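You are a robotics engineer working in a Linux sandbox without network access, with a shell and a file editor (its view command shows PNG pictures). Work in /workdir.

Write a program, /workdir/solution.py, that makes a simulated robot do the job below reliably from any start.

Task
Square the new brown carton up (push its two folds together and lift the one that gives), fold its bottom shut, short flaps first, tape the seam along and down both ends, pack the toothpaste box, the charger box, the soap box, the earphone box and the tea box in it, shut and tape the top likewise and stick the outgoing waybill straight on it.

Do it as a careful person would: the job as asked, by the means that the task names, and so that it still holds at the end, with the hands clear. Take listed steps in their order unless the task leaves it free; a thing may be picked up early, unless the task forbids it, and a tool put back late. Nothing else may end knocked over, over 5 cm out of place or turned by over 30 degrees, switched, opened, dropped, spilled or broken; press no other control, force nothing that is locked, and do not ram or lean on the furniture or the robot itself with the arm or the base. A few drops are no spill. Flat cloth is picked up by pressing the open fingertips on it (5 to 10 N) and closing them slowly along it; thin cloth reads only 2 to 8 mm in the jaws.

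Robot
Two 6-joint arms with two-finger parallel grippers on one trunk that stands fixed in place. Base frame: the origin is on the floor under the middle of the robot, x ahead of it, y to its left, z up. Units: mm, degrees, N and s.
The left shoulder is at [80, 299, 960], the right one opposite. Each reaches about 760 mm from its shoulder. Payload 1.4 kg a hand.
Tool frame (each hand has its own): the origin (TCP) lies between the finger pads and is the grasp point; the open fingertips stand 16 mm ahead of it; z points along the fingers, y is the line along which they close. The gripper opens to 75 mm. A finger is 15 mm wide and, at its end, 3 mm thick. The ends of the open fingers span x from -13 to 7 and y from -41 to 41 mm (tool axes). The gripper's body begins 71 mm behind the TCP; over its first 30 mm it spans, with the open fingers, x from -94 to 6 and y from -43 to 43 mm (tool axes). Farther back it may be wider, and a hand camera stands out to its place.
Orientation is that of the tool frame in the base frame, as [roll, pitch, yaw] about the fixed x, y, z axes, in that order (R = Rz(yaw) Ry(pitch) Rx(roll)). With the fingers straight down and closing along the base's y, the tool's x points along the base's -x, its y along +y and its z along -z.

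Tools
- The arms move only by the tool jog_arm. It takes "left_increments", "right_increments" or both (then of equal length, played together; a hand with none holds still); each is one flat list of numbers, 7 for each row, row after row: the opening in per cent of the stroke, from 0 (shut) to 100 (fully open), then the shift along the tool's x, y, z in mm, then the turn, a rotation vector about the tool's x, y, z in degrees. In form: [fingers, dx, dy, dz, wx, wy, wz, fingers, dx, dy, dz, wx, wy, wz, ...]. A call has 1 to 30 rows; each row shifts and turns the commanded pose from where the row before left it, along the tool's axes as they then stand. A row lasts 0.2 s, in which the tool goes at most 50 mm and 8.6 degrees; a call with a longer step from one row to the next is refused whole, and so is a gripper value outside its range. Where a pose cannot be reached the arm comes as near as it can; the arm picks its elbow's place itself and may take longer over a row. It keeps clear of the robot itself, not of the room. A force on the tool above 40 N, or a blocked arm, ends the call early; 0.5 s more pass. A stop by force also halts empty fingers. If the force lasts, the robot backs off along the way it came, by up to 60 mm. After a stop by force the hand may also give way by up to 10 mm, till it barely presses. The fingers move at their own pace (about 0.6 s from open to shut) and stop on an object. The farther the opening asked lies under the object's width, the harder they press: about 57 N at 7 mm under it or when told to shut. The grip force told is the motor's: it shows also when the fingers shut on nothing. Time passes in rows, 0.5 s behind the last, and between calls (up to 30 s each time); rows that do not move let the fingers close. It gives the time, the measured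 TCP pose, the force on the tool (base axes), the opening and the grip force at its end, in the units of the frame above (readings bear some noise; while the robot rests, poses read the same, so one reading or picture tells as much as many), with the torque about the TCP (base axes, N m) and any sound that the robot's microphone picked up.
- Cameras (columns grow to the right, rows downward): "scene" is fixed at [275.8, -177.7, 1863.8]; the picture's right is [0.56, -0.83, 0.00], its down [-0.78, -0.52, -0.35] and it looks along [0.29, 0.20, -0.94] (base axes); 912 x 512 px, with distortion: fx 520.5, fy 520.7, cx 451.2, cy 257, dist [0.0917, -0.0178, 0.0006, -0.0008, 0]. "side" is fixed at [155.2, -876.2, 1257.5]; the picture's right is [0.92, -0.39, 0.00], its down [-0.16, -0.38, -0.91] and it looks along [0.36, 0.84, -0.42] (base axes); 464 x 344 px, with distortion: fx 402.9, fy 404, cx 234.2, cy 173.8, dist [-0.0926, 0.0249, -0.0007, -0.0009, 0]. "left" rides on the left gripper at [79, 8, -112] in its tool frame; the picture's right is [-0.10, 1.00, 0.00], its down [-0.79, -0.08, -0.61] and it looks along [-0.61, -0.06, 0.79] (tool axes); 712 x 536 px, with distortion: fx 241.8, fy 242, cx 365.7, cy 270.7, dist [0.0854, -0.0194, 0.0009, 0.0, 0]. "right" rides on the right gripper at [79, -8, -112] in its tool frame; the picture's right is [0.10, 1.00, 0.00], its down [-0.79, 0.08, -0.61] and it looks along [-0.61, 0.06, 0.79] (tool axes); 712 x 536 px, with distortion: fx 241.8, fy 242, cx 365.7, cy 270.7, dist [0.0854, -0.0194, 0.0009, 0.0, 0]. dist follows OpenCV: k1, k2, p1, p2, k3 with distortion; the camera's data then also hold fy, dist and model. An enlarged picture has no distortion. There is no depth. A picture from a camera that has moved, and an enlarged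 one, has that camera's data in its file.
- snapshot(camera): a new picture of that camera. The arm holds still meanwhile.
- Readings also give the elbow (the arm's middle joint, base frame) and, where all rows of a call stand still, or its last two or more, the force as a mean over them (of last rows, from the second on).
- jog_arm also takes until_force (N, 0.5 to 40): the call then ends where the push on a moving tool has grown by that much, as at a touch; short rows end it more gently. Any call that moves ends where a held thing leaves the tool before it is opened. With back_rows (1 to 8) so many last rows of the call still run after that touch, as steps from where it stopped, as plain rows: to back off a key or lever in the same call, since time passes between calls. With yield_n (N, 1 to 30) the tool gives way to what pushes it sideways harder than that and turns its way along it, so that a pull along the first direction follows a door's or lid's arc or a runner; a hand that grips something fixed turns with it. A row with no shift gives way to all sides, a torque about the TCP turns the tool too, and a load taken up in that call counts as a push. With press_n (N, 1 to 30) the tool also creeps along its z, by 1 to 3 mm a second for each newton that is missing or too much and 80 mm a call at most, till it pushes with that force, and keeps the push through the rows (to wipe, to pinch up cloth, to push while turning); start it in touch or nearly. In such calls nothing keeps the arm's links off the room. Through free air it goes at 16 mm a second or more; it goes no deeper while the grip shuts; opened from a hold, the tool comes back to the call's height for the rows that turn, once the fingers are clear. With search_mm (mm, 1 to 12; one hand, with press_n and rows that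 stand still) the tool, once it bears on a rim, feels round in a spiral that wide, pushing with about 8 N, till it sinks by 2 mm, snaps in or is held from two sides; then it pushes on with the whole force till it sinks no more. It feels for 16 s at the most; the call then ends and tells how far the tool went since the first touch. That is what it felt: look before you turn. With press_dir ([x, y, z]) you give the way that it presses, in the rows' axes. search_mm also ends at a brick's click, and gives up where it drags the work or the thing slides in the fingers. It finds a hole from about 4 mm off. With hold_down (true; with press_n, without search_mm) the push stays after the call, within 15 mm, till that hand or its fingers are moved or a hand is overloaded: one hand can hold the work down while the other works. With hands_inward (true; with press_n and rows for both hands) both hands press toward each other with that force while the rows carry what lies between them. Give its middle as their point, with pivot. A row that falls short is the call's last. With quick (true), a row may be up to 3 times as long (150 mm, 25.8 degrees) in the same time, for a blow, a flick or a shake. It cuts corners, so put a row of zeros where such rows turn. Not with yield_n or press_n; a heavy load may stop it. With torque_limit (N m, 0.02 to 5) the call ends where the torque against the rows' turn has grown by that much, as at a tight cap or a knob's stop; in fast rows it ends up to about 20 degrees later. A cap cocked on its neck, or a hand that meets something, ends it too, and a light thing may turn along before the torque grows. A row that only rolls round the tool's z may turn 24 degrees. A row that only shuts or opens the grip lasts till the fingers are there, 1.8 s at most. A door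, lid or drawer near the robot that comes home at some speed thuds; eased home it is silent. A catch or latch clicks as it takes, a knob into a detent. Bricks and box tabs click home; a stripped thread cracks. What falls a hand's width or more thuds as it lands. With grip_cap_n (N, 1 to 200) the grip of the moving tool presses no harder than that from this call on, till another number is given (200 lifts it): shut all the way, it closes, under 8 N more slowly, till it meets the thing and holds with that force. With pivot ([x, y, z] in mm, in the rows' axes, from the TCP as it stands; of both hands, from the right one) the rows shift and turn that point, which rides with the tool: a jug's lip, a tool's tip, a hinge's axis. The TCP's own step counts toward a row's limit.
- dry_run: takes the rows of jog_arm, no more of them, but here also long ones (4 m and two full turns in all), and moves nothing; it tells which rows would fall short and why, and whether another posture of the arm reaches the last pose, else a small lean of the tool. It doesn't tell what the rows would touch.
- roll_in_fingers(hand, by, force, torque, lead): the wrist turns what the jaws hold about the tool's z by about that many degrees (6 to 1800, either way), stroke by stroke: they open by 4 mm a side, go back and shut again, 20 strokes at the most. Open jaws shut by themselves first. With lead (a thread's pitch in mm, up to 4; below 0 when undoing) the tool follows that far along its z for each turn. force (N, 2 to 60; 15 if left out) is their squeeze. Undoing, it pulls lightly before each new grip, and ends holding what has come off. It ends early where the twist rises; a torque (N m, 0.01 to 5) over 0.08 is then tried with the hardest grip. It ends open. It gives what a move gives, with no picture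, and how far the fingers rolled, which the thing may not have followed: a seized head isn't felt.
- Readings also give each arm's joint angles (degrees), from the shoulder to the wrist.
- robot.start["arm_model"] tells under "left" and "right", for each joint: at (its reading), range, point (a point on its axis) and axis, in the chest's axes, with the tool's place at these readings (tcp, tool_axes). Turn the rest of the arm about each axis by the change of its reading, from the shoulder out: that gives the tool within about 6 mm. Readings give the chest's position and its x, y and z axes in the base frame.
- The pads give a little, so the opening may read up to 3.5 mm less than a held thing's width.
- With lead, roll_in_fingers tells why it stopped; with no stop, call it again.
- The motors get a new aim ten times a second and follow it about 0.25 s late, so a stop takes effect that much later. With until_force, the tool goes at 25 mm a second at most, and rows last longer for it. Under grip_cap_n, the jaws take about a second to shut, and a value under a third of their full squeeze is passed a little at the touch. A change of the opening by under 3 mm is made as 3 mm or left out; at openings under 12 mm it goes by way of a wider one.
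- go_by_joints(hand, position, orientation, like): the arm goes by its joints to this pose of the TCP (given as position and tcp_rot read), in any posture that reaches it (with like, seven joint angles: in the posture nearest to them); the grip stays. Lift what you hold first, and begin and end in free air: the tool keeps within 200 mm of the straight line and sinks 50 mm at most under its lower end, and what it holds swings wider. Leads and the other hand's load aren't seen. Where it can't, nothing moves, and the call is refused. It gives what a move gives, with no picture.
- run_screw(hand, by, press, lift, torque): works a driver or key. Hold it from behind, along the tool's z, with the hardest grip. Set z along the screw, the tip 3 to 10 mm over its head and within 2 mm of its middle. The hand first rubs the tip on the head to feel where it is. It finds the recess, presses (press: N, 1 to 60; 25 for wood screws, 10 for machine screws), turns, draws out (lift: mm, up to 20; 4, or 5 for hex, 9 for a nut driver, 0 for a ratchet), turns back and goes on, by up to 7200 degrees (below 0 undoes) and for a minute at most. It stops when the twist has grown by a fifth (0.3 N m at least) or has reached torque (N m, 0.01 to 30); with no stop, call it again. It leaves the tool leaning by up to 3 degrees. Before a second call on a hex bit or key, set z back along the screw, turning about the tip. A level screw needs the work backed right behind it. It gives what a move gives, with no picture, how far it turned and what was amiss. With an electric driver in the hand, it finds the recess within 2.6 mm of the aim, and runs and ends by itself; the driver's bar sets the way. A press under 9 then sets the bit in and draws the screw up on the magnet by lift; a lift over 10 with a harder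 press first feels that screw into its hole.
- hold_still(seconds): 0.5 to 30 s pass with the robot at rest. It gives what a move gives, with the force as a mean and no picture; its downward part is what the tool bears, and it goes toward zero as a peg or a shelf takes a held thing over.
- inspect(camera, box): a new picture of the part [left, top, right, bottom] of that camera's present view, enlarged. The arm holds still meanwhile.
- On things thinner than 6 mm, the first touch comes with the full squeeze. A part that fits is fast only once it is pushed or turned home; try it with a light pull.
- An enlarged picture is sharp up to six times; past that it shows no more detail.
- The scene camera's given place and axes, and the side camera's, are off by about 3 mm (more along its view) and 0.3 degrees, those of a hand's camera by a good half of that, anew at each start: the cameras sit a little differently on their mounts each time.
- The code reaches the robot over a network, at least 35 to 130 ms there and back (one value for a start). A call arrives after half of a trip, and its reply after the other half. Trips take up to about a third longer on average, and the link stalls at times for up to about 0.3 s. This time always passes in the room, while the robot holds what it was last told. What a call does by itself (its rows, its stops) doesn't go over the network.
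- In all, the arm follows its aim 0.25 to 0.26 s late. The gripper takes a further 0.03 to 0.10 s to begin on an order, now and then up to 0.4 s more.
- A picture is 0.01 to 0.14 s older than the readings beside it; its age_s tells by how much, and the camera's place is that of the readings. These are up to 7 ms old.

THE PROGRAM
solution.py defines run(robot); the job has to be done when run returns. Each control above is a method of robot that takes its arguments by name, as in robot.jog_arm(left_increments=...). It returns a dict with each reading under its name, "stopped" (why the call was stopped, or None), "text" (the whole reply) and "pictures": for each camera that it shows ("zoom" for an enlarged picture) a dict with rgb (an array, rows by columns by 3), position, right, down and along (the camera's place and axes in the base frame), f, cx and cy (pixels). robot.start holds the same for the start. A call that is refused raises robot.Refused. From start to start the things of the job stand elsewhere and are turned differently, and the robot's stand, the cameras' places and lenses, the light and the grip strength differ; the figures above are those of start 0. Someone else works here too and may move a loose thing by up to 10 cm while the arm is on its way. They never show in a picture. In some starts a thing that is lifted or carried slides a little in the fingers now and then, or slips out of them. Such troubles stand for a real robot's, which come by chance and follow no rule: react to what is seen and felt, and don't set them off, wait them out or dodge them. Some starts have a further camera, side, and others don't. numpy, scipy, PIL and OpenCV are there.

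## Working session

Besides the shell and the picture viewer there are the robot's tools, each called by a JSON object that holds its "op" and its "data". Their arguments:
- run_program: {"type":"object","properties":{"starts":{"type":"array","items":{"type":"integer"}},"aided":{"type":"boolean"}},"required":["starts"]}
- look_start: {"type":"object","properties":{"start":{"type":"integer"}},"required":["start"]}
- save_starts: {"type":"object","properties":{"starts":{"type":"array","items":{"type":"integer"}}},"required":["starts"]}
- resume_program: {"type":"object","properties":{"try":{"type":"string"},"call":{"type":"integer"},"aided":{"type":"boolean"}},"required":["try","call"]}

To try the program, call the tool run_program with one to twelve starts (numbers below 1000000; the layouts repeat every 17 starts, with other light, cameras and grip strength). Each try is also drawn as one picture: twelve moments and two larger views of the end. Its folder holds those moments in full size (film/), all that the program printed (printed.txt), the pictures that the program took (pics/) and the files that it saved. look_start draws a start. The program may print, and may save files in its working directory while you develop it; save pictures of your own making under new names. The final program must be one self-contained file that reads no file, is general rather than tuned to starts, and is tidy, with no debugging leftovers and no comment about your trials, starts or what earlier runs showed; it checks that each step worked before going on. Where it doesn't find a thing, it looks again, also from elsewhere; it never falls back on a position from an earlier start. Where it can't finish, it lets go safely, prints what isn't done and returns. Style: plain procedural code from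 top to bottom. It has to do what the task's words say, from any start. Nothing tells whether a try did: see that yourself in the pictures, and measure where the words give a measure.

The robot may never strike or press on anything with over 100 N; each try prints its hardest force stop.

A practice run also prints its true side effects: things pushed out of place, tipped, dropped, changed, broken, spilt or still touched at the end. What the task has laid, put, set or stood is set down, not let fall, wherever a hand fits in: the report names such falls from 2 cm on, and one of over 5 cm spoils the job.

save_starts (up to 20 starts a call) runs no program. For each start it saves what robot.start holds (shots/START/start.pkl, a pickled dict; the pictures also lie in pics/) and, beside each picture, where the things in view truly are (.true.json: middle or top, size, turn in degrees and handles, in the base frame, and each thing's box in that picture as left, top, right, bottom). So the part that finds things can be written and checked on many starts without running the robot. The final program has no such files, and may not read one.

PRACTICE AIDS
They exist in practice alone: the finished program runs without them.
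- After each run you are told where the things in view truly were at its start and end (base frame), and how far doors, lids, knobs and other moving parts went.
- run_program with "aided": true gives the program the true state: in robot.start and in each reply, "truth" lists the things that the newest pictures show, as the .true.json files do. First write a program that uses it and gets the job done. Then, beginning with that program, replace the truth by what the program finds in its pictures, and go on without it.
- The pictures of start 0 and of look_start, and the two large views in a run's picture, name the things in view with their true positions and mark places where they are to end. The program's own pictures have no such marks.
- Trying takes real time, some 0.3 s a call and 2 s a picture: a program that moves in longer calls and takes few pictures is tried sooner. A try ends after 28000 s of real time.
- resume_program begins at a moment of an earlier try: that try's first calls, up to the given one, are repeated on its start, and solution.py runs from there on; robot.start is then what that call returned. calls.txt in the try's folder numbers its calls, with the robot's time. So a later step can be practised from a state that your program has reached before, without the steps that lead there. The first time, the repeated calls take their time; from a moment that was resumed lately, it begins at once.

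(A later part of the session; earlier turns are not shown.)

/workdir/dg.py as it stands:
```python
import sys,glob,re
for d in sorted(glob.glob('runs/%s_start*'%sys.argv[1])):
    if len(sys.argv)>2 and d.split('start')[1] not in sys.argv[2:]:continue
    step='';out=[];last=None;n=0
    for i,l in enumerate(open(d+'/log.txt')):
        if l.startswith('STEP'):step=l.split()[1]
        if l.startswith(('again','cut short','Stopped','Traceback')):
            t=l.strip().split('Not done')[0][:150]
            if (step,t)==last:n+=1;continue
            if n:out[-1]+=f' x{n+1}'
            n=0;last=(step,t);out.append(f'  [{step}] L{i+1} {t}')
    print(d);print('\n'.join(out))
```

{"op": "run_program", "data": {"starts": [82,83,84,85,86,87,88,89], "aided": true}}

```text
start 82: the program ran to its end; ended at 1800 s after 1551 calls; force stops 0; side effects: none; picture: runs/129_start82/film.png
truly, at the start (base frame, mm): new brown carton middle [400.0, 110.0, 752.0], turned -90.0 degrees; toothpaste box middle [300.0, 350.0, 767.0], turned -87.0 degrees; new brown carton inside top [355.0, 110.0, 828.0], turned -90.0 degrees; charger box middle [580.0, 115.0, 767.0], turned 153.0 degrees; soap box middle [403.0, 390.0, 765.0], turned 5.0 degrees; earphone box middle [608.0, 253.0, 764.0], turned -71.0 degrees; tea box middle [545.0, 479.0, 770.0], turned 30.0 degrees; outgoing waybill middle [390.0, -405.0, 825.0], turned -90.0 degrees; new brown carton back bottom flap middle [311.0, -40.0, 761.0], turned to 0.0 degrees (shut 90.0, open 0.0); new brown carton right bottom flap middle [315.0, -75.0, 754.0], turned to -0.0 degrees (shut 90.0, open 0.0); new brown carton back wall middle [400.0, -40.0, 761.0], turned to 178.0 degrees (shut 90.0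, open 0.0); new brown carton front bottom flap middle [311.0, 110.0, 752.0], turned to 0.0 degrees (shut 90.0, open 0.0); new brown carton right wall middle [400.0, -75.0, 754.0], turned to 2.0 degrees (shut 90.0, open 0.0); new brown carton left bottom flap middle [315.0, 145.0, 758.0], turned to 0.0 degrees (shut 90.0, open 0.0); new brown carton left wall middle [400.0, 145.0, 758.0], turned to 2.0 degrees (shut 90.0, open 0.0); new brown carton back top flap middle [489.0, -40.0, 761.0], turned to 0.0 degrees (shut 90.0, open 0.0)
truly, at the end (base frame, mm): new brown carton middle [469.0, -23.0, 802.0], turned -130.0 degrees; earphone box middle [350.0, 2.0, 801.0], turned -129.0 degrees; tea box middle [421.0, -13.0, 811.0], turned 51.0 degrees; outgoing waybill middle [436.0, 1.0, 855.0], turned -40.0 degrees; door lever middle [89.0, 572.0, 1021.0], turned to -0.0 degrees (shut 0.0, open 40.0); label feeder middle [426.0, -405.0, 787.0], turned -90.0 degrees; new brown carton back wall middle [351.0, 75.0, 802.0], turned to 90.8 degrees (shut 90.0, open 0.0); new brown carton right wall middle [338.0, -59.0, 802.0], turned to 89.2 degrees (shut 90.0, open 0.0); new brown carton back top flap middle [380.0, 51.0, 853.0], turned to 89.7 degrees (shut 90.0, open 0.0); blue tape gun middle [430.0, -250.0, 779.0], turned 9.0 degrees; new brown carton right top flap middle [362.0, -29.0, 849.0], turned to 90.0 degrees (shut 90.0, open 0.0); new brown carton left top flap middle [458.0, 82.0, 849.0], turned to 90.9 degrees (shut 90.0, open 0.0); new brown carton left wall middle [483.0, 112.0, 802.0], turned to 89.2 degrees (shut 90.0, open 0.0); new brown carton front top flap middle [440.0, 2.0, 853.0], turned to 90.3 degrees (shut 90.0, open 0.0); new brown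 carton left bottom flap middle [458.0, 82.0, 755.0], turned to 89.7 degrees (shut 90.0, open 0.0)
truly, parts that move: new brown carton back bottom flap turns from 90 (shut) to 0 (open) degrees: 0 at the start, -9.7 to 90.4 on the way, 90 at the end; new brown carton right bottom flap turns from 90 (shut) to 0 (open) degrees: -0 at the start, -0 to 143.7 on the way, 89.7 at the end; new brown carton back wall turns from 90 (shut) to 0 (open) degrees: 178 at the start, 45 to 178 on the way, 90.8 at the end; new brown carton front bottom flap turns from 90 (shut) to 0 (open) degrees: 0 at the start, -0.2 to 90.4 on the way, 90 at the end; new brown carton right wall turns from 90 (shut) to 0 (open) degrees: 2 at the start, 2 to 135 on the way, 89.2 at the end; new brown carton left bottom flap turns from 90 (shut) to 0 (open) degrees: 0 at the start, 0 to 149.9 on the way, 89.7 at the end; new brown carton left wall turns from 90 (shut) to 0 (open) degrees: 2 at the start, 2 to 107.9 on the way, 89.2 at the end; new brown carton back top flap turns from 90 (shut) to 0 (open) degrees: 0 at the start, -6.4 to 90.4 on the way, 89.7 at the end
STEP 22 rub the waybill down | cuts 0 retries 5 | Done.

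start 83: the program ran to its end; ended at 1768 s after 1413 calls; force stops 0; side effects: none; picture: runs/129_start83/film.png
truly, at the start (base frame, mm): new brown carton middle [382.0, 56.0, 752.0], turned -83.0 degrees; toothpaste box middle [326.0, 326.0, 767.0], turned -137.0 degrees; new brown carton inside top [338.0, 51.0, 828.0], turned -83.0 degrees; charger box middle [459.0, 268.0, 767.0], turned 134.0 degrees; soap box middle [463.0, 440.0, 765.0], turned 146.0 degrees; earphone box middle [587.0, 210.0, 764.0], turned -173.0 degrees; tea box middle [592.0, 393.0, 770.0], turned 4.0 degrees; outgoing waybill middle [456.0, -478.0, 825.0], turned -85.0 degrees; new brown carton back bottom flap middle [311.0, -103.0, 761.0], turned to 0.0 degrees (shut 90.0, open 0.0); new brown carton right bottom flap middle [319.0, -137.0, 754.0], turned to -0.0 degrees (shut 90.0, open 0.0); new brown carton front bottom flap middle [294.0, 46.0, 752.0], turned to 0.0 degrees (shut 90.0, open 0.0); new brown carton back wall middle [400.0, -93.0, 761.0], turned to 178.0 degrees (shut 90.0, open 0.0); new brown carton left bottom flap middle [294.0, 81.0, 758.0], turned to 0.0 degrees (shut 90.0, open 0.0); new brown carton right wall middle [404.0, -128.0, 754.0], turned to 2.0 degrees (shut 90.0, open 0.0); new brown carton left wall middle [378.0, 91.0, 758.0], turned to 2.0 degrees (shut 90.0, open 0.0); new brown carton back top flap middle [488.0, -83.0, 761.0], turned to 0.0 degrees (shut 90.0, open 0.0)
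truly, at the end (base frame, mm): new brown carton middle [471.0, -11.0, 802.0], turned -134.0 degrees; earphone box middle [351.0, 21.0, 801.0], turned 48.0 degrees; outgoing waybill middle [444.0, 15.0, 855.0], turned -43.0 degrees; door lever middle [89.0, 522.0, 1021.0], turned to -0.0 degrees (shut 0.0, open 40.0); new brown carton back wall middle [360.0, 96.0, 802.0], turned to 90.2 degrees (shut 90.0, open 0.0); new brown carton back top flap middle [387.0, 69.0, 853.0], turned to 89.6 degrees (shut 90.0, open 0.0); blue tape gun middle [446.0, -285.0, 779.0], turned 17.0 degrees; new brown carton right wall middle [338.0, -38.0, 802.0], turned to 89.8 degrees (shut 90.0, open 0.0); new brown carton right top flap middle [364.0, -11.0, 849.0], turned to 90.0 degrees (shut 90.0, open 0.0); new brown carton left top flap middle [466.0, 95.0, 849.0], turned to 90.8 degrees (shut 90.0, open 0.0); new brown carton left wall middle [493.0, 123.0, 802.0], turned to 89.8 degrees (shut 90.0, open 0.0); label feeder middle [492.0, -475.0, 787.0], turned -85.0 degrees; new brown carton front top flap middle [443.0, 16.0, 853.0], turned to 90.3 degrees (shut 90.0, open 0.0); new brown carton right bottom flap middle [364.0, -11.0, 755.0], turned to 89.7 degrees (shut 90.0, open 0.0)
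truly, parts that move: new brown carton back bottom flap turns from 90 (shut) to 0 (open) degrees: 0 at the start, -11.5 to 90.4 on the way, 90 at the end; new brown carton right bottom flap turns from 90 (shut) to 0 (open) degrees: -0 at the start, -0.1 to 146.2 on the way, 89.7 at the end; new brown carton front bottom flap turns from 90 (shut) to 0 (open) degrees: 0 at the start, 0 to 90.4 on the way, 90 at the end; new brown carton back wall turns from 90 (shut) to 0 (open) degrees: 178 at the start, 45 to 178 on the way, 90.2 at the end; new brown carton left bottom flap turns from 90 (shut) to 0 (open) degrees: 0 at the start, -0.1 to 150.5 on the way, 89.7 at the end; new brown carton right wall turns from 90 (shut) to 0 (open) degrees: 2 at the start, 2 to 135 on the way, 89.8 at the end; new brown carton left wall turns from 90 (shut) to 0 (open) degrees: 2 at the start, 2 to 109.3 on the way, 89.8 at the end; new brown carton back top flap turns from 90 (shut) to 0 (open) degrees: 0 at the start, -7.3 to 90.4 on the way, 89.6 at the end
STEP 22 rub the waybill down | cuts 1 retries 2 | Done.

start 84: the program ran to its end; ended at 2765 s after 2108 calls; force stops 1, the hardest at 46 N; side effects: none; picture: runs/129_start84/film.png
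truly, at the start (base frame, mm): new brown carton middle [500.0, 110.0, 752.0], turned -90.0 degrees; toothpaste box middle [378.0, 442.0, 767.0], turned -103.0 degrees; new brown carton inside top [455.0, 110.0, 828.0], turned -90.0 degrees; charger box middle [420.0, 312.0, 767.0], turned 28.0 degrees; soap box middle [568.0, 400.0, 765.0], turned 120.0 degrees; earphone box middle [683.0, 219.0, 764.0], turned 124.0 degrees; tea box middle [666.0, 398.0, 770.0], turned -55.0 degrees; outgoing waybill middle [490.0, -405.0, 825.0], turned -90.0 degrees; new brown carton back bottom flap middle [411.0, -40.0, 761.0], turned to 0.0 degrees (shut 90.0, open 0.0); new brown carton right bottom flap middle [415.0, -75.0, 754.0], turned to -0.0 degrees (shut 90.0, open 0.0); new brown carton left bottom flap middle [415.0, 145.0, 758.0], turned to 0.0 degrees (shut 90.0, open 0.0); new brown carton front bottom flap middle [411.0, 110.0, 752.0], turned to 0.0 degrees (shut 90.0, open 0.0); new brown carton left wall middle [500.0, 145.0, 758.0], turned to 2.0 degrees (shut 90.0, open 0.0); new brown carton back wall middle [500.0, -40.0, 761.0], turned to 178.0 degrees (shut 90.0, open 0.0); new brown carton right wall middle [500.0, -75.0, 754.0], turned to 2.0 degrees (shut 90.0, open 0.0); door lever middle [189.0, 572.0, 1021.0], turned to -0.0 degrees (shut 0.0, open 40.0)
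truly, at the end (base frame, mm): new brown carton middle [519.0, -10.0, 802.0], turned -134.0 degrees; outgoing waybill middle [422.0, -394.0, 750.0], turned -93.0 degrees; door lever middle [189.0, 572.0, 1021.0], turned to -0.0 degrees (shut 0.0, open 40.0); new brown carton back wall middle [405.0, 93.0, 802.0], turned to 91.8 degrees (shut 90.0, open 0.0); new brown carton back top flap middle [433.0, 67.0, 853.0], turned to 90.1 degrees (shut 90.0, open 0.0); new brown carton right wall middle [384.0, -39.0, 802.0], turned to 88.2 degrees (shut 90.0, open 0.0); new brown carton right top flap middle [410.0, -11.0, 849.0], turned to 89.8 degrees (shut 90.0, open 0.0); new brown carton left top flap middle [514.0, 94.0, 848.0], turned to 91.8 degrees (shut 90.0, open 0.0); door middle [-100.0, 572.0, 999.0], turned to 0.0 degrees (shut 0.0, open 100.0); label feeder middle [526.0, -405.0, 787.0], turned -90.0 degrees; new brown carton left wall middle [540.0, 122.0, 802.0], turned to 88.2 degrees (shut 90.0, open 0.0); new brown carton front top flap middle [491.0, 16.0, 853.0], turned to 90.1 degrees (shut 90.0, open 0.0); blue tape gun middle [540.0, -256.0, 779.0], turned 10.0 degrees
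truly, parts that move: new brown carton back bottom flap turns from 90 (shut) to 0 (open) degrees: 0 at the start, -11.5 to 90.4 on the way, 90 at the end; new brown carton right bottom flap turns from 90 (shut) to 0 (open) degrees: -0 at the start, -0.3 to 142.9 on the way, 89.7 at the end; new brown carton left bottom flap turns from 90 (shut) to 0 (open) degrees: 0 at the start, 0 to 151.1 on the way, 89.7 at the end; new brown carton front bottom flap turns from 90 (shut) to 0 (open) degrees: 0 at the start, -0.2 to 90.4 on the way, 90 at the end; new brown carton left wall turns from 90 (shut) to 0 (open) degrees: 2 at the start, 2 to 107.1 on the way, 88.2 at the end; new brown carton back wall turns from 90 (shut) to 0 (open) degrees: 178 at the start, 45 to 178 on the way, 91.8 at the end; new brown carton right wall turns from 90 (shut) to 0 (open) degrees: 2 at the start, 2 to 135 on the way, 88.2 at the end; door lever turns from 0 (shut) to 40 (open) degrees: -0 at the start, -0 to -0 on the way, -0 at the end
STEP 21 lay the waybill on | cuts 3 retries 31 | Stopped: the waybill does not come off the feeder.

start 85: the program ran to its end; ended at 1755 s after 1514 calls; force stops 0; side effects: none; picture: runs/129_start85/film.png
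truly, at the start (base frame, mm): new brown carton middle [505.0, 99.0, 752.0], turned -68.0 degrees; toothpaste box middle [484.0, 305.0, 767.0], turned -7.0 degrees; new brown carton inside top [463.0, 82.0, 828.0], turned -68.0 degrees; charger box middle [617.0, 342.0, 767.0], turned -9.0 degrees; soap box middle [493.0, 398.0, 765.0], turned 154.0 degrees; earphone box middle [725.0, 379.0, 764.0], turned 6.0 degrees; tea box middle [676.0, 196.0, 770.0], turned 105.0 degrees; outgoing waybill middle [545.0, -448.0, 825.0], turned -69.0 degrees; new brown carton front bottom flap middle [422.0, 66.0, 752.0], turned to 0.0 degrees (shut 90.0, open 0.0); new brown carton left bottom flap middle [413.0, 100.0, 758.0], turned to 0.0 degrees (shut 90.0, open 0.0); new brown carton back bottom flap middle [478.0, -74.0, 761.0], turned to 0.0 degrees (shut 90.0, open 0.0); new brown carton right bottom flap middle [495.0, -105.0, 754.0], turned to -0.0 degrees (shut 90.0, open 0.0); new brown carton left wall middle [492.0, 131.0, 758.0], turned to 2.0 degrees (shut 90.0, open 0.0); new brown carton back wall middle [560.0, -41.0, 761.0], turned to 178.0 degrees (shut 90.0, open 0.0); door lever middle [189.0, 572.0, 1021.0], turned to -0.0 degrees (shut 0.0, open 40.0); new brown carton left top flap middle [571.0, 163.0, 758.0], turned to 0.0 degrees (shut 90.0, open 0.0)
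truly, at the end (base frame, mm): new brown carton middle [511.0, -5.0, 802.0], turned -133.0 degrees; new brown carton inside top [454.0, 47.0, 758.0], turned -133.0 degrees; earphone box middle [388.0, 18.0, 801.0], turned 48.0 degrees; outgoing waybill middle [482.0, 19.0, 855.0], turned -41.0 degrees; door lever middle [189.0, 572.0, 1021.0], turned to -0.0 degrees (shut 0.0, open 40.0); new brown carton back wall middle [396.0, 97.0, 802.0], turned to 91.2 degrees (shut 90.0, open 0.0); new brown carton back top flap middle [424.0, 71.0, 853.0], turned to 89.7 degrees (shut 90.0, open 0.0); new brown carton right wall middle [377.0, -36.0, 802.0], turned to 88.8 degrees (shut 90.0, open 0.0); new brown carton right top flap middle [403.0, -8.0, 849.0], turned to 90.0 degrees (shut 90.0, open 0.0); new brown carton left top flap middle [504.0, 99.0, 849.0], turned to 90.9 degrees (shut 90.0, open 0.0); door middle [-100.0, 572.0, 999.0], turned to 0.0 degrees (shut 0.0, open 100.0); new brown carton left wall middle [529.0, 128.0, 802.0], turned to 88.8 degrees (shut 90.0, open 0.0); new brown carton front top flap middle [482.0, 21.0, 853.0], turned to 90.3 degrees (shut 90.0, open 0.0); new brown carton right bottom flap middle [403.0, -8.0, 755.0], turned to 89.7 degrees (shut 90.0, open 0.0); blue tape gun middle [561.0, -257.0, 779.0], turned 10.0 degrees
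truly, parts that move: new brown carton front bottom flap turns from 90 (shut) to 0 (open) degrees: 0 at the start, 0 to 90.4 on the way, 90 at the end; new brown carton left bottom flap turns from 90 (shut) to 0 (open) degrees: 0 at the start, 0 to 150.5 on the way, 89.7 at the end; new brown carton back bottom flap turns from 90 (shut) to 0 (open) degrees: 0 at the start, -11.5 to 90.4 on the way, 90 at the end; new brown carton right bottom flap turns from 90 (shut) to 0 (open) degrees: -0 at the start, -0.4 to 149 on the way, 89.7 at the end; new brown carton left wall turns from 90 (shut) to 0 (open) degrees: 2 at the start, 2 to 109 on the way, 88.8 at the end; new brown carton back wall turns from 90 (shut) to 0 (open) degrees: 178 at the start, 45 to 178 on the way, 91.2 at the end; door lever turns from 0 (shut) to 40 (open) degrees: -0 at the start, -0 to -0 on the way, -0 at the end; new brown carton left top flap turns from 90 (shut) to 0 (open) degrees: 0 at the start, 0 to 150.9 on the way, 90.9 at the end
STEP 22 rub the waybill down | cuts 1 retries 3 | Done.

start 86: the program ran to its end; ended at 1859 s after 1521 calls; force stops 0; side effects: none; picture: runs/129_start86/film.png
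truly, at the start (base frame, mm): toothpaste box middle [337.0, 377.0, 767.0], turned -102.0 degrees; new brown carton inside top [498.0, 149.0, 828.0], turned -103.0 degrees; charger box middle [432.0, 334.0, 767.0], turned -159.0 degrees; soap box middle [501.0, 439.0, 765.0], turned 71.0 degrees; earphone box middle [554.0, 339.0, 764.0], turned 0.0 degrees; tea box middle [604.0, 479.0, 770.0], turned -55.0 degrees; outgoing waybill middle [537.0, -392.0, 825.0], turned -95.0 degrees; new brown carton back bottom flap middle [422.0, 13.0, 761.0], turned to 0.0 degrees (shut 90.0, open 0.0); new brown carton right bottom flap middle [418.0, -22.0, 754.0], turned to -0.0 degrees (shut 90.0, open 0.0); new brown carton left bottom flap middle [467.0, 192.0, 758.0], turned to 0.0 degrees (shut 90.0, open 0.0); new brown carton back wall middle [509.0, -7.0, 761.0], turned to 178.0 degrees (shut 90.0, open 0.0); new brown carton right wall middle [501.0, -41.0, 754.0], turned to 2.0 degrees (shut 90.0, open 0.0); new brown carton front bottom flap middle [455.0, 159.0, 752.0], turned to 0.0 degrees (shut 90.0, open 0.0); new brown carton left wall middle [549.0, 174.0, 758.0], turned to 2.0 degrees (shut 90.0, open 0.0); new brown carton back top flap middle [596.0, -26.0, 761.0], turned to 0.0 degrees (shut 90.0, open 0.0); door lever middle [139.0, 622.0, 1021.0], turned to -0.0 degrees (shut 0.0, open 40.0)
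truly, at the end (base frame, mm): new brown carton middle [473.0, -6.0, 802.0], turned -126.0 degrees; toothpaste box middle [430.0, -2.0, 774.0], turned 54.0 degrees; earphone box middle [349.0, 5.0, 801.0], turned -128.0 degrees; tea box middle [425.0, 1.0, 811.0], turned 54.0 degrees; outgoing waybill middle [443.0, 12.0, 855.0], turned -35.0 degrees; door lever middle [139.0, 622.0, 1021.0], turned to -0.0 degrees (shut 0.0, open 40.0); new brown carton back wall middle [345.0, 79.0, 802.0], turned to 92.4 degrees (shut 90.0, open 0.0); new brown carton back top flap middle [376.0, 57.0, 853.0], turned to 89.7 degrees (shut 90.0, open 0.0); new brown carton right wall middle [343.0, -54.0, 802.0], turned to 87.6 degrees (shut 90.0, open 0.0); new brown carton right top flap middle [365.0, -22.0, 849.0], turned to 90.0 degrees (shut 90.0, open 0.0); new brown carton left top flap middle [454.0, 95.0, 849.0], turned to 90.5 degrees (shut 90.0, open 0.0); new brown carton left wall middle [475.0, 127.0, 802.0], turned to 87.6 degrees (shut 90.0, open 0.0); new brown carton back bottom flap middle [376.0, 57.0, 752.0], turned to 90.0 degrees (shut 90.0, open 0.0); new brown carton right bottom flap middle [365.0, -22.0, 755.0], turned to 89.7 degrees (shut 90.0, open 0.0); new brown carton front top flap middle [442.0, 16.0, 853.0], turned to 90.3 degrees (shut 90.0, open 0.0); new brown carton left bottom flap middle [454.0, 95.0, 755.0], turned to 89.7 degrees (shut 90.0, open 0.0)
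truly, parts that move: new brown carton back bottom flap turns from 90 (shut) to 0 (open) degrees: 0 at the start, -10.7 to 90.4 on the way, 90 at the end; new brown carton right bottom flap turns from 90 (shut) to 0 (open) degrees: -0 at the start, -0 to 142.1 on the way, 89.7 at the end; new brown carton left bottom flap turns from 90 (shut) to 0 (open) degrees: 0 at the start, 0 to 150.6 on the way, 89.7 at the end; new brown carton back wall turns from 90 (shut) to 0 (open) degrees: 178 at the start, 45 to 178 on the way, 92.4 at the end; new brown carton right wall turns from 90 (shut) to 0 (open) degrees: 2 at the start, 2 to 135 on the way, 87.6 at the end; new brown carton front bottom flap turns from 90 (shut) to 0 (open) degrees: 0 at the start, -0.3 to 90.4 on the way, 90 at the end; new brown carton left wall turns from 90 (shut) to 0 (open) degrees: 2 at the start, 2 to 106.2 on the way, 87.6 at the end; new brown carton back top flap turns from 90 (shut) to 0 (open) degrees: 0 at the start, -0.9 to 90.4 on the way, 89.7 at the end
STEP 22 rub the waybill down | cuts 2 retries 2 | Done.

start 87: the program ran to its end; ended at 1779 s after 1414 calls; force stops 0; side effects: none; picture: runs/129_start87/film.png
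truly, at the start (base frame, mm): toothpaste box middle [387.0, 363.0, 767.0], turned 108.0 degrees; new brown carton inside top [465.0, 152.0, 828.0], turned -91.0 degrees; charger box middle [661.0, 464.0, 767.0], turned -62.0 degrees; soap box middle [537.0, 459.0, 765.0], turned -123.0 degrees; earphone box middle [710.0, 148.0, 764.0], turned 177.0 degrees; tea box middle [566.0, 330.0, 770.0], turned 38.0 degrees; outgoing waybill middle [380.0, -389.0, 825.0], turned -87.0 degrees; new brown carton back bottom flap middle [417.0, 3.0, 761.0], turned to 0.0 degrees (shut 90.0, open 0.0); new brown carton right bottom flap middle [420.0, -32.0, 754.0], turned to -0.0 degrees (shut 90.0, open 0.0); new brown carton left bottom flap middle [425.0, 188.0, 758.0], turned to 0.0 degrees (shut 90.0, open 0.0); new brown carton front bottom flap middle [421.0, 153.0, 752.0], turned to 0.0 degrees (shut 90.0, open 0.0); new brown carton back wall middle [506.0, 1.0, 761.0], turned to 178.0 degrees (shut 90.0, open 0.0); new brown carton right wall middle [505.0, -35.0, 754.0], turned to 2.0 degrees (shut 90.0, open 0.0); new brown carton left wall middle [510.0, 186.0, 758.0], turned to 2.0 degrees (shut 90.0, open 0.0); new brown carton back top flap middle [595.0, -2.0, 761.0], turned to 0.0 degrees (shut 90.0, open 0.0); new brown carton left top flap middle [595.0, 184.0, 758.0], turned to 0.0 degrees (shut 90.0, open 0.0)
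truly, at the end (base frame, mm): new brown carton middle [515.0, -13.0, 802.0], turned -127.0 degrees; earphone box middle [398.0, 1.0, 801.0], turned 53.0 degrees; outgoing waybill middle [483.0, 7.0, 855.0], turned -37.0 degrees; label feeder middle [416.0, -387.0, 787.0], turned -87.0 degrees; door lever middle [189.0, 622.0, 1021.0], turned to -0.0 degrees (shut 0.0, open 40.0); new brown carton back wall middle [391.0, 77.0, 802.0], turned to 91.0 degrees (shut 90.0, open 0.0); new brown carton back top flap middle [421.0, 54.0, 853.0], turned to 89.7 degrees (shut 90.0, open 0.0); new brown carton right wall middle [386.0, -57.0, 802.0], turned to 89.0 degrees (shut 90.0, open 0.0); new brown carton right top flap middle [409.0, -27.0, 849.0], turned to 90.0 degrees (shut 90.0, open 0.0); new brown carton left top flap middle [498.0, 91.0, 849.0], turned to 90.0 degrees (shut 90.0, open 0.0); new brown carton left wall middle [520.0, 122.0, 802.0], turned to 89.0 degrees (shut 90.0, open 0.0); new brown carton back bottom flap middle [421.0, 54.0, 752.0], turned to 90.0 degrees (shut 90.0, open 0.0); new brown carton right bottom flap middle [409.0, -27.0, 755.0], turned to 89.7 degrees (shut 90.0, open 0.0); new brown carton front top flap middle [485.0, 10.0, 853.0], turned to 90.3 degrees (shut 90.0, open 0.0); blue tape gun middle [548.0, -195.0, 779.0], turned 8.0 degrees; door middle [-100.0, 622.0, 999.0], turned to 0.0 degrees (shut 0.0, open 100.0)
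truly, parts that move: new brown carton back bottom flap turns from 90 (shut) to 0 (open) degrees: 0 at the start, -10.1 to 90.4 on the way, 90 at the end; new brown carton right bottom flap turns from 90 (shut) to 0 (open) degrees: -0 at the start, -0.3 to 145.4 on the way, 89.7 at the end; new brown carton left bottom flap turns from 90 (shut) to 0 (open) degrees: 0 at the start, 0 to 149.7 on the way, 89.7 at the end; new brown carton front bottom flap turns from 90 (shut) to 0 (open) degrees: 0 at the start, 0 to 90.4 on the way, 90 at the end; new brown carton back wall turns from 90 (shut) to 0 (open) degrees: 178 at the start, 45 to 178 on the way, 91 at the end; new brown carton right wall turns from 90 (shut) to 0 (open) degrees: 2 at the start, 2 to 135 on the way, 89 at the end; new brown carton left wall turns from 90 (shut) to 0 (open) degrees: 2 at the start, 2 to 107 on the way, 89 at the end; new brown carton back top flap turns from 90 (shut) to 0 (open) degrees: 0 at the start, -6.2 to 90.3 on the way, 89.7 at the end
STEP 22 rub the waybill down | cuts 0 retries 1 | Done.

start 88: the program ran to its end; ended at 1727 s after 1409 calls; force stops 0; side effects: none; picture: runs/129_start88/film.png
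truly, at the start (base frame, mm): new brown carton middle [364.0, 23.0, 752.0], turned -71.0 degrees; toothpaste box middle [408.0, 337.0, 767.0], turned 174.0 degrees; new brown carton inside top [322.0, 9.0, 828.0], turned -71.0 degrees; charger box middle [341.0, 250.0, 767.0], turned -30.0 degrees; soap box middle [429.0, 431.0, 765.0], turned 87.0 degrees; earphone box middle [641.0, 290.0, 764.0], turned 58.0 degrees; tea box middle [592.0, 41.0, 770.0], turned 61.0 degrees; outgoing waybill middle [311.0, -490.0, 825.0], turned -94.0 degrees; new brown carton front bottom flap middle [280.0, -5.0, 752.0], turned to 0.0 degrees (shut 90.0, open 0.0); new brown carton left bottom flap middle [273.0, 29.0, 758.0], turned to 0.0 degrees (shut 90.0, open 0.0); new brown carton back bottom flap middle [329.0, -147.0, 761.0], turned to 0.0 degrees (shut 90.0, open 0.0); new brown carton left wall middle [353.0, 57.0, 758.0], turned to 2.0 degrees (shut 90.0, open 0.0); new brown carton right bottom flap middle [344.0, -179.0, 754.0], turned to -0.0 degrees (shut 90.0, open 0.0); new brown carton back wall middle [413.0, -118.0, 761.0], turned to 178.0 degrees (shut 90.0, open 0.0); new brown carton left top flap middle [433.0, 84.0, 758.0], turned to 0.0 degrees (shut 90.0, open 0.0); new brown carton front top flap middle [448.0, 52.0, 752.0], turned to 0.0 degrees (shut 90.0, open 0.0)
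truly, at the end (base frame, mm): new brown carton middle [466.0, -25.0, 802.0], turned -133.0 degrees; earphone box middle [350.0, 11.0, 801.0], turned 46.0 degrees; tea box middle [419.0, -9.0, 811.0], turned 46.0 degrees; outgoing waybill middle [437.0, 3.0, 855.0], turned -43.0 degrees; door lever middle [89.0, 522.0, 1021.0], turned to -0.0 degrees (shut 0.0, open 40.0); label feeder middle [347.0, -492.0, 787.0], turned -94.0 degrees; new brown carton back wall middle [354.0, 80.0, 802.0], turned to 89.7 degrees (shut 90.0, open 0.0); new brown carton back top flap middle [382.0, 54.0, 853.0], turned to 89.6 degrees (shut 90.0, open 0.0); new brown carton right wall middle [333.0, -54.0, 802.0], turned to 90.3 degrees (shut 90.0, open 0.0); new brown carton right top flap middle [360.0, -26.0, 849.0], turned to 90.0 degrees (shut 90.0, open 0.0); blue tape gun middle [452.0, -286.0, 779.0], turned 10.0 degrees; new brown carton left top flap middle [460.0, 82.0, 849.0], turned to 90.0 degrees (shut 90.0, open 0.0); new brown carton left wall middle [486.0, 109.0, 802.0], turned to 90.3 degrees (shut 90.0, open 0.0); new brown carton right bottom flap middle [360.0, -26.0, 755.0], turned to 89.7 degrees (shut 90.0, open 0.0); new brown carton front top flap middle [438.0, 1.0, 853.0], turned to 90.3 degrees (shut 90.0, open 0.0)
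truly, parts that move: new brown carton front bottom flap turns from 90 (shut) to 0 (open) degrees: 0 at the start, -0.2 to 90.4 on the way, 90 at the end; new brown carton left bottom flap turns from 90 (shut) to 0 (open) degrees: 0 at the start, -1.1 to 150.2 on the way, 89.7 at the end; new brown carton back bottom flap turns from 90 (shut) to 0 (open) degrees: 0 at the start, -10.9 to 90.3 on the way, 90 at the end; new brown carton left wall turns from 90 (shut) to 0 (open) degrees: 2 at the start, 2 to 107.5 on the way, 90.3 at the end; new brown carton right bottom flap turns from 90 (shut) to 0 (open) degrees: -0 at the start, -0.2 to 140.5 on the way, 89.7 at the end; new brown carton back wall turns from 90 (shut) to 0 (open) degrees: 178 at the start, 45 to 178 on the way, 89.7 at the end; new brown carton left top flap turns from 90 (shut) to 0 (open) degrees: 0 at the start, -0.8 to 138.7 on the way, 90 at the end; new brown carton front top flap turns from 90 (shut) to 0 (open) degrees: 0 at the start, -11.2 to 90.3 on the way, 90.3 at the end
STEP 22 rub the waybill down | cuts 0 retries 0 | Done.

start 89: the program ran to its end; ended at 1760 s after 1442 calls; force stops 0; side effects: none; picture: runs/129_start89/film.png
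truly, at the start (base frame, mm): new brown carton middle [405.0, 90.0, 752.0], turned -77.0 degrees; toothpaste box middle [390.0, 443.0, 767.0], turned 91.0 degrees; new brown carton inside top [362.0, 80.0, 828.0], turned -77.0 degrees; charger box middle [570.0, 260.0, 767.0], turned -102.0 degrees; soap box middle [353.0, 283.0, 765.0], turned 115.0 degrees; earphone box middle [509.0, 402.0, 764.0], turned 91.0 degrees; tea box middle [612.0, 418.0, 770.0], turned -145.0 degrees; outgoing waybill middle [386.0, -434.0, 825.0], turned -78.0 degrees; new brown carton back bottom flap middle [353.0, -76.0, 761.0], turned to 0.0 degrees (shut 90.0, open 0.0); new brown carton front bottom flap middle [319.0, 69.0, 752.0], turned to 0.0 degrees (shut 90.0, open 0.0); new brown carton right bottom flap middle [365.0, -110.0, 754.0], turned to -0.0 degrees (shut 90.0, open 0.0); new brown carton left bottom flap middle [314.0, 104.0, 758.0], turned to 0.0 degrees (shut 90.0, open 0.0); new brown carton back wall middle [440.0, -56.0, 761.0], turned to 178.0 degrees (shut 90.0, open 0.0); new brown carton right wall middle [448.0, -90.0, 754.0], turned to 2.0 degrees (shut 90.0, open 0.0); new brown carton left wall middle [397.0, 124.0, 758.0], turned to 2.0 degrees (shut 90.0, open 0.0); new brown carton left top flap middle [479.0, 144.0, 758.0], turned to 0.0 degrees (shut 90.0, open 0.0)
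truly, at the end (base frame, mm): new brown carton middle [484.0, -7.0, 802.0], turned -130.0 degrees; earphone box middle [360.0, 15.0, 801.0], turned -131.0 degrees; tea box middle [431.0, 2.0, 811.0], turned -130.0 degrees; outgoing waybill middle [449.0, 15.0, 855.0], turned -41.0 degrees; door lever middle [89.0, 572.0, 1021.0], turned to -0.0 degrees (shut 0.0, open 40.0); label feeder middle [421.0, -426.0, 787.0], turned -78.0 degrees; new brown carton back wall middle [362.0, 87.0, 802.0], turned to 92.6 degrees (shut 90.0, open 0.0); new brown carton back top flap middle [392.0, 63.0, 853.0], turned to 89.6 degrees (shut 90.0, open 0.0); new brown carton right wall middle [351.0, -45.0, 802.0], turned to 87.4 degrees (shut 90.0, open 0.0); new brown carton right top flap middle [374.0, -15.0, 849.0], turned to 90.0 degrees (shut 90.0, open 0.0); blue tape gun middle [465.0, -242.0, 779.0], turned 14.0 degrees; new brown carton left top flap middle [472.0, 95.0, 849.0], turned to 90.2 degrees (shut 90.0, open 0.0); new brown carton left wall middle [495.0, 126.0, 802.0], turned to 87.4 degrees (shut 90.0, open 0.0); new brown carton right bottom flap middle [374.0, -15.0, 755.0], turned to 89.7 degrees (shut 90.0, open 0.0); new brown carton front top flap middle [455.0, 18.0, 853.0], turned to 90.3 degrees (shut 90.0, open 0.0)
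truly, parts that move: new brown carton back bottom flap turns from 90 (shut) to 0 (open) degrees: 0 at the start, -10.4 to 90.4 on the way, 90 at the end; new brown carton front bottom flap turns from 90 (shut) to 0 (open) degrees: 0 at the start, 0 to 90.4 on the way, 90 at the end; new brown carton right bottom flap turns from 90 (shut) to 0 (open) degrees: -0 at the start, -0 to 149.2 on the way, 89.7 at the end; new brown carton left bottom flap turns from 90 (shut) to 0 (open) degrees: 0 at the start, 0 to 150.3 on the way, 89.7 at the end; new brown carton back wall turns from 90 (shut) to 0 (open) degrees: 178 at the start, 45 to 178 on the way, 92.6 at the end; new brown carton right wall turns from 90 (shut) to 0 (open) degrees: 2 at the start, 2 to 135 on the way, 87.4 at the end; new brown carton left wall turns from 90 (shut) to 0 (open) degrees: 2 at the start, 2 to 109 on the way, 87.4 at the end; new brown carton left top flap turns from 90 (shut) to 0 (open) degrees: 0 at the start, 0 to 148.2 on the way, 90.2 at the end
STEP 22 rub the waybill down | cuts 0 retries 1 | Done.
```

```bash
cd /workdir; python dg.py 129
```

```text
runs/129_start82
  [8] L135 again pick
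  [11] L236 again lower x2
  [11] L239 again: the left arm cannot reach [449. -53. 888.]
  [15] L325 again: the left arm cannot reach [418. -25. 856.]
runs/129_start83
  [21] L455 again: the waybill does not come off the feeder
  [22] L480 cut short: 19 stopped in row 11 (right hand): the arm was blocked (hand on something outside); the commanded pose is now the measured one
  [22] L481 again: stopped in row 11 (right hand): the arm was blocked (hand on something outside); the commanded pose is now the measured one
runs/129_start84
  [1] L13 cut short: 75 stopped in row 9 (right hand): the held thing left the tool; the commanded pose is now the measured one
  [1] L14 again: stopped in row 9 (right hand): the held thing left the tool; the commanded pose is now the measured one
  [11] L233 again pick
  [11] L240 again lower
  [12] L257 again: the left arm cannot reach [418. -87. 790.]
  [13] L278 again lower x2
  [13] L281 again: the left arm cannot reach [431. -95. 850.]
  [13] L293 again lower x4
  [14] L312 again pick
  [14] L326 again lower x2
  [14] L329 again: the left arm cannot reach [ 444. -115.  843.]
  [14] L337 again pick
  [14] L344 again lower x4
  [15] L367 again pick x5
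  [15] L397 again lower
  [19] L467 cut short: 41 stopped in row 3 (right hand): the force on the tool passed its limit at 46 N (the readings are from after the stop); the commanded pose
  [19] L468 again: stopped in row 3 (right hand): the force on the tool passed its limit at 46 N (the readings are from after the stop); the commanded pose is now
  [20] L551 cut short: 5 ["right hand out of reach, approached as far as the arm can: row 1 (row 1: the arm can't take that pose from this posture; short by 0.0 m
  [21] L562 again: the waybill does not come off the feeder x4
  [21] L601 Stopped: the waybill does not come off the feeder. 
runs/129_start85
  [15] L300 cut short: 26 stopped in row 5 (left hand): the held thing left the tool; the commanded pose is now the measured one
  [15] L301 again: stopped in row 5 (left hand): the held thing left the tool; the commanded pose is now the measured one
  [15] L320 again lower
  [21] L483 again: the waybill does not come off the feeder
runs/129_start86
  [6] L99 cut short: 6 stopped in row 2 (left hand): the arm was blocked; the commanded pose is now the measured one
  [6] L100 again: stopped in row 2 (left hand): the arm was blocked; the commanded pose is now the measured one
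  [6] L101 cut short: 8 ['left hand out of reach, approached as far as the arm can: row 12 (row 12: joint 4 at its end (1 is at the shoulder); short by 11.0 mm a
  [21] L485 again: the waybill does not come off the feeder
runs/129_start87
  [14] L279 again pick
runs/129_start88

runs/129_start89
  [13] L260 again pick
```

```bash
cd /workdir && for s in 83 84 85 86 82 87 88 89; do echo == $s; sed -n '/^STEP 21/,/^STEP 22/p' runs/129_start$s/log.txt | grep -v '^stroke\|^rest\|^dab\|outline' | cut -c1-150 | head -24; done
```

```text
== 83
STEP 21 lay the waybill on
  near feeder 0.67 [-4. -1.] -1
pinch the label 76 (0, 1, 15, 0)
  label [-0.6  2.3  1.6  1.5] 0.95 0.09
  near feeder 0.62 [ 1. -0.] 1
pinch the label 76 (0, 1, 15, 0)
  label [-1.3  3.2 -0.1  0.8] 0.96 0.09
  near feeder 0.62 [-0.  0.] 0
pinch the label 76 (0, 1, 15, 0)
  label [-1.4  2.7  0.4  0.4] 0.95 0.09
  near feeder 0.62 [-0. -0.] 0
pinch the label 76 (0, 1, 15, 0)
  label [-0.9  2.9  0.4  0. ] 0.96 0.09
again: the waybill does not come off the feeder
  found [410.  36.] 45.4 90.2 [90. 90. 90. 90. 90. 90. 90. 90.] 1.0
  near feeder 0.67 [-1. -2.] -1
pinch the label 76 (0, 1, 20, 0)
  label [-6.   5.9  2.2  1.1] 0.98 0.11
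  near feeder 0.64 [1. 3.] 1
pinch the label 76 (0, 1, 20, 0)
  label [-1.1  1.5  0.4  0.6] 0.97 0.1
  near feeder 0.63 [-0. -0.] 0
pinch the label 76 (0, 1, 25, 0)
  label [-12.1   2.4   6.   -0.6] 0.9 0.88
== 84
STEP 21 lay the waybill on
  near feeder 0.35 [1. 0.] 1
pinch the label 76 (0, 1, 20, 0)
  near feeder 0.37 [0. 2.] -1
pinch the label 76 (0, 1, 20, 0)
  near feeder 0.37 [0. 0.] 0
pinch the label 76 (0, 1, 20, 0)
  near feeder 0.37 [0. 0.] 0
pinch the label 76 (0, 1, 20, 0)
again: the waybill does not come off the feeder
  found [464.  39.] 45.5 91.9 [90. 90. 90. 90. 90. 90. 90. 90.] 0.96
  near feeder 0.36 [-1. -3.] 1
pinch the label 76 (0, 1, 25, 0)
  near feeder 0.33 [-52.   6.] -5
  near feeder 0.37 [-0. -4.] -1
pinch the label 75 (0, 1, 30, 0)
  near feeder 0.37 [0. 4.] 0
pinch the label 74 (0, -1, 40, 0)
  near feeder 0.33 [-62.  16.] 1
  near feeder 0.32 [-67.  -0.] 1
  near feeder 0.32 [-63.  27.] -3
  near feeder 0.41 [-66.  -2.] -2
pinch the label 73 (0, 1, 50, 0)
again: the waybill does not come off the feeder
== 85
STEP 21 lay the waybill on
  near feeder 0.66 [-5. -2.] -1
pinch the label 76 (0, 1, 15, 0)
  label [-2.6  4.   0.9  2.5] 0.94 0.09
  near feeder 0.59 [1. 4.] 1
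pinch the label 76 (0, 1, 15, 0)
  label [-2.8  2.2  0.1  1.5] 0.94 0.09
  near feeder 0.58 [-0.  0.] 1
pinch the label 76 (0, 1, 15, 0)
  label [-2.6  2.2 -0.5  1.3] 0.96 0.09
  near feeder 0.58 [ 0. -0.] 0
pinch the label 76 (0, 1, 15, 0)
  label [-1.9  1.4 -0.3  1. ] 0.97 0.09
again: the waybill does not come off the feeder
  found [442.  35.] 46.6 91.2 [90. 90. 90. 90. 90. 90. 90. 90.] 0.99
  near feeder 0.59 [-1. -3.] 0
pinch the label 75 (0, 1, 30, 0)
  label [-6.4  1.1  4.1 -0.3] 0.92 0.9
  label [ 5.8  6.1  1.7 -1.3] 1.0 0.95
  label [-0.4 -0.3  0.5 -0.1] 1.0 0.96
press on the label 39 92
  found [441.  34.] 46.4 91.2 [90. 90. 90. 90. 90. 90. 90. 90.] 0.99
  label [ 0.2 -1.  -0.1  1.3] 1.0 0.98
saved s22 at 1680.3
== 86
STEP 21 lay the waybill on
  near feeder 0.67 [-1.  2.] 0
pinch the label 76 (0, 1, 20, 0)
  label [-1.7  3.4 -0.7  1.2] 0.96 0.11
  near feeder 0.65 [-1. -1.] 0
pinch the label 76 (0, 1, 20, 0)
  label [-1.   4.1 -0.8  1.4] 0.98 0.11
  near feeder 0.65 [-0.  1.] 0
pinch the label 76 (0, 1, 20, 0)
  label [-1.8  4.1 -0.5  1.4] 0.95 0.11
  near feeder 0.65 [-0. -0.] 0
pinch the label 76 (0, 1, 20, 0)
  label [-0.5  4.  -0.3  1.6] 0.97 0.11
again: the waybill does not come off the feeder
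  found [414.  33.] 53.2 92.5 [90. 90. 90. 90. 90. 90. 90. 90.] 0.94
  near feeder 0.66 [ 2. -3.] 0
pinch the label 76 (0, 1, 20, 0)
  label [-1.4  4.5 -1.5  1.5] 0.98 0.11
  near feeder 0.65 [-1.  3.] 0
pinch the label 76 (0, 1, 20, 0)
  label [-6.9  7.2  3.   0.2] 0.9 0.9
  label [ 9.3  4.4  2.4 -1.4] 1.0 0.95
  label [ 1.6  2.   1.9 -0.5] 1.0 0.95
press on the label 44 62
== 82
STEP 21 lay the waybill on
  near feeder 0.64 [-6. -5.] -1
pinch the label 74 (0, 1, 45, 0)
  label [-0.8  0.8 -1.1 -0.1] 0.94 0.9
  label [-0.6  7.  -1.2 -0. ] 1.0 0.97
  label [-1.8  1.6 -1.8 -0.3] 1.0 0.98
press on the label 42 72
  found [408.  25.] 49.2 90.7 [90. 90. 90. 90. 90. 90. 90. 90.] 1.0
  label [-2.8  0.2 -0.2 -0.3] 1.0 0.98
saved s22 at 1723.0
STEP 22 rub the waybill down
== 87
STEP 21 lay the waybill on
  near feeder 0.57 [-2. -0.] 0
pinch the label 74 (0, 1, 45, 0)
  label [-1.7  0.  -2.   0. ] 0.88 0.87
  label [ 2.7  4.5  1.4 -1.6] 1.0 0.93
  label [-0.5  2.4  1.6 -0.4] 1.0 0.93
press on the label 42 78
  found [445.  35.] 53.1 90.7 [90. 90. 90. 90. 90. 90. 90. 90.] 1.0
  label [-1.1 -2.2 -0.1  0.2] 1.0 0.99
saved s22 at 1696.9
STEP 22 rub the waybill down
== 88
STEP 21 lay the waybill on
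  near feeder 0.64 [ 2. -0.] 0
pinch the label 72 (0, 1, 55, 0)
  label [-2.7  1.3  1.9  0.1] 0.88 0.77
  label [ 3.1  1.7  1.8 -0.4] 0.97 0.93
press on the label 42 74
  found [409.  30.] 46.9 89.8 [90. 90. 90. 90. 90. 90. 90. 90.] 1.0
  label [-1.6  1.3 -0.1  0. ] 1.0 0.98
saved s22 at 1648.7
STEP 22 rub the waybill down
== 89
STEP 21 lay the waybill on
  near feeder 0.64 [-4. -0.] -1
pinch the label 74 (0, 1, 35, 0)
  label [ 1.7 -0.1 -1.6  0.1] 0.9 0.9
  label [-5.3  4.4  1.  -0.5] 0.96 0.94
  label [-0.2  1.9  0.8 -0.1] 0.94 0.94
press on the label 42 72
  found [413.  35.] 49.5 92.4 [90. 90. 90. 90. 90. 90. 90. 90.] 0.95
  label [-4.3 -0.7 -0.1 -0.4] 1.0 0.98
saved s22 at 1678.3
STEP 22 rub the waybill down
```

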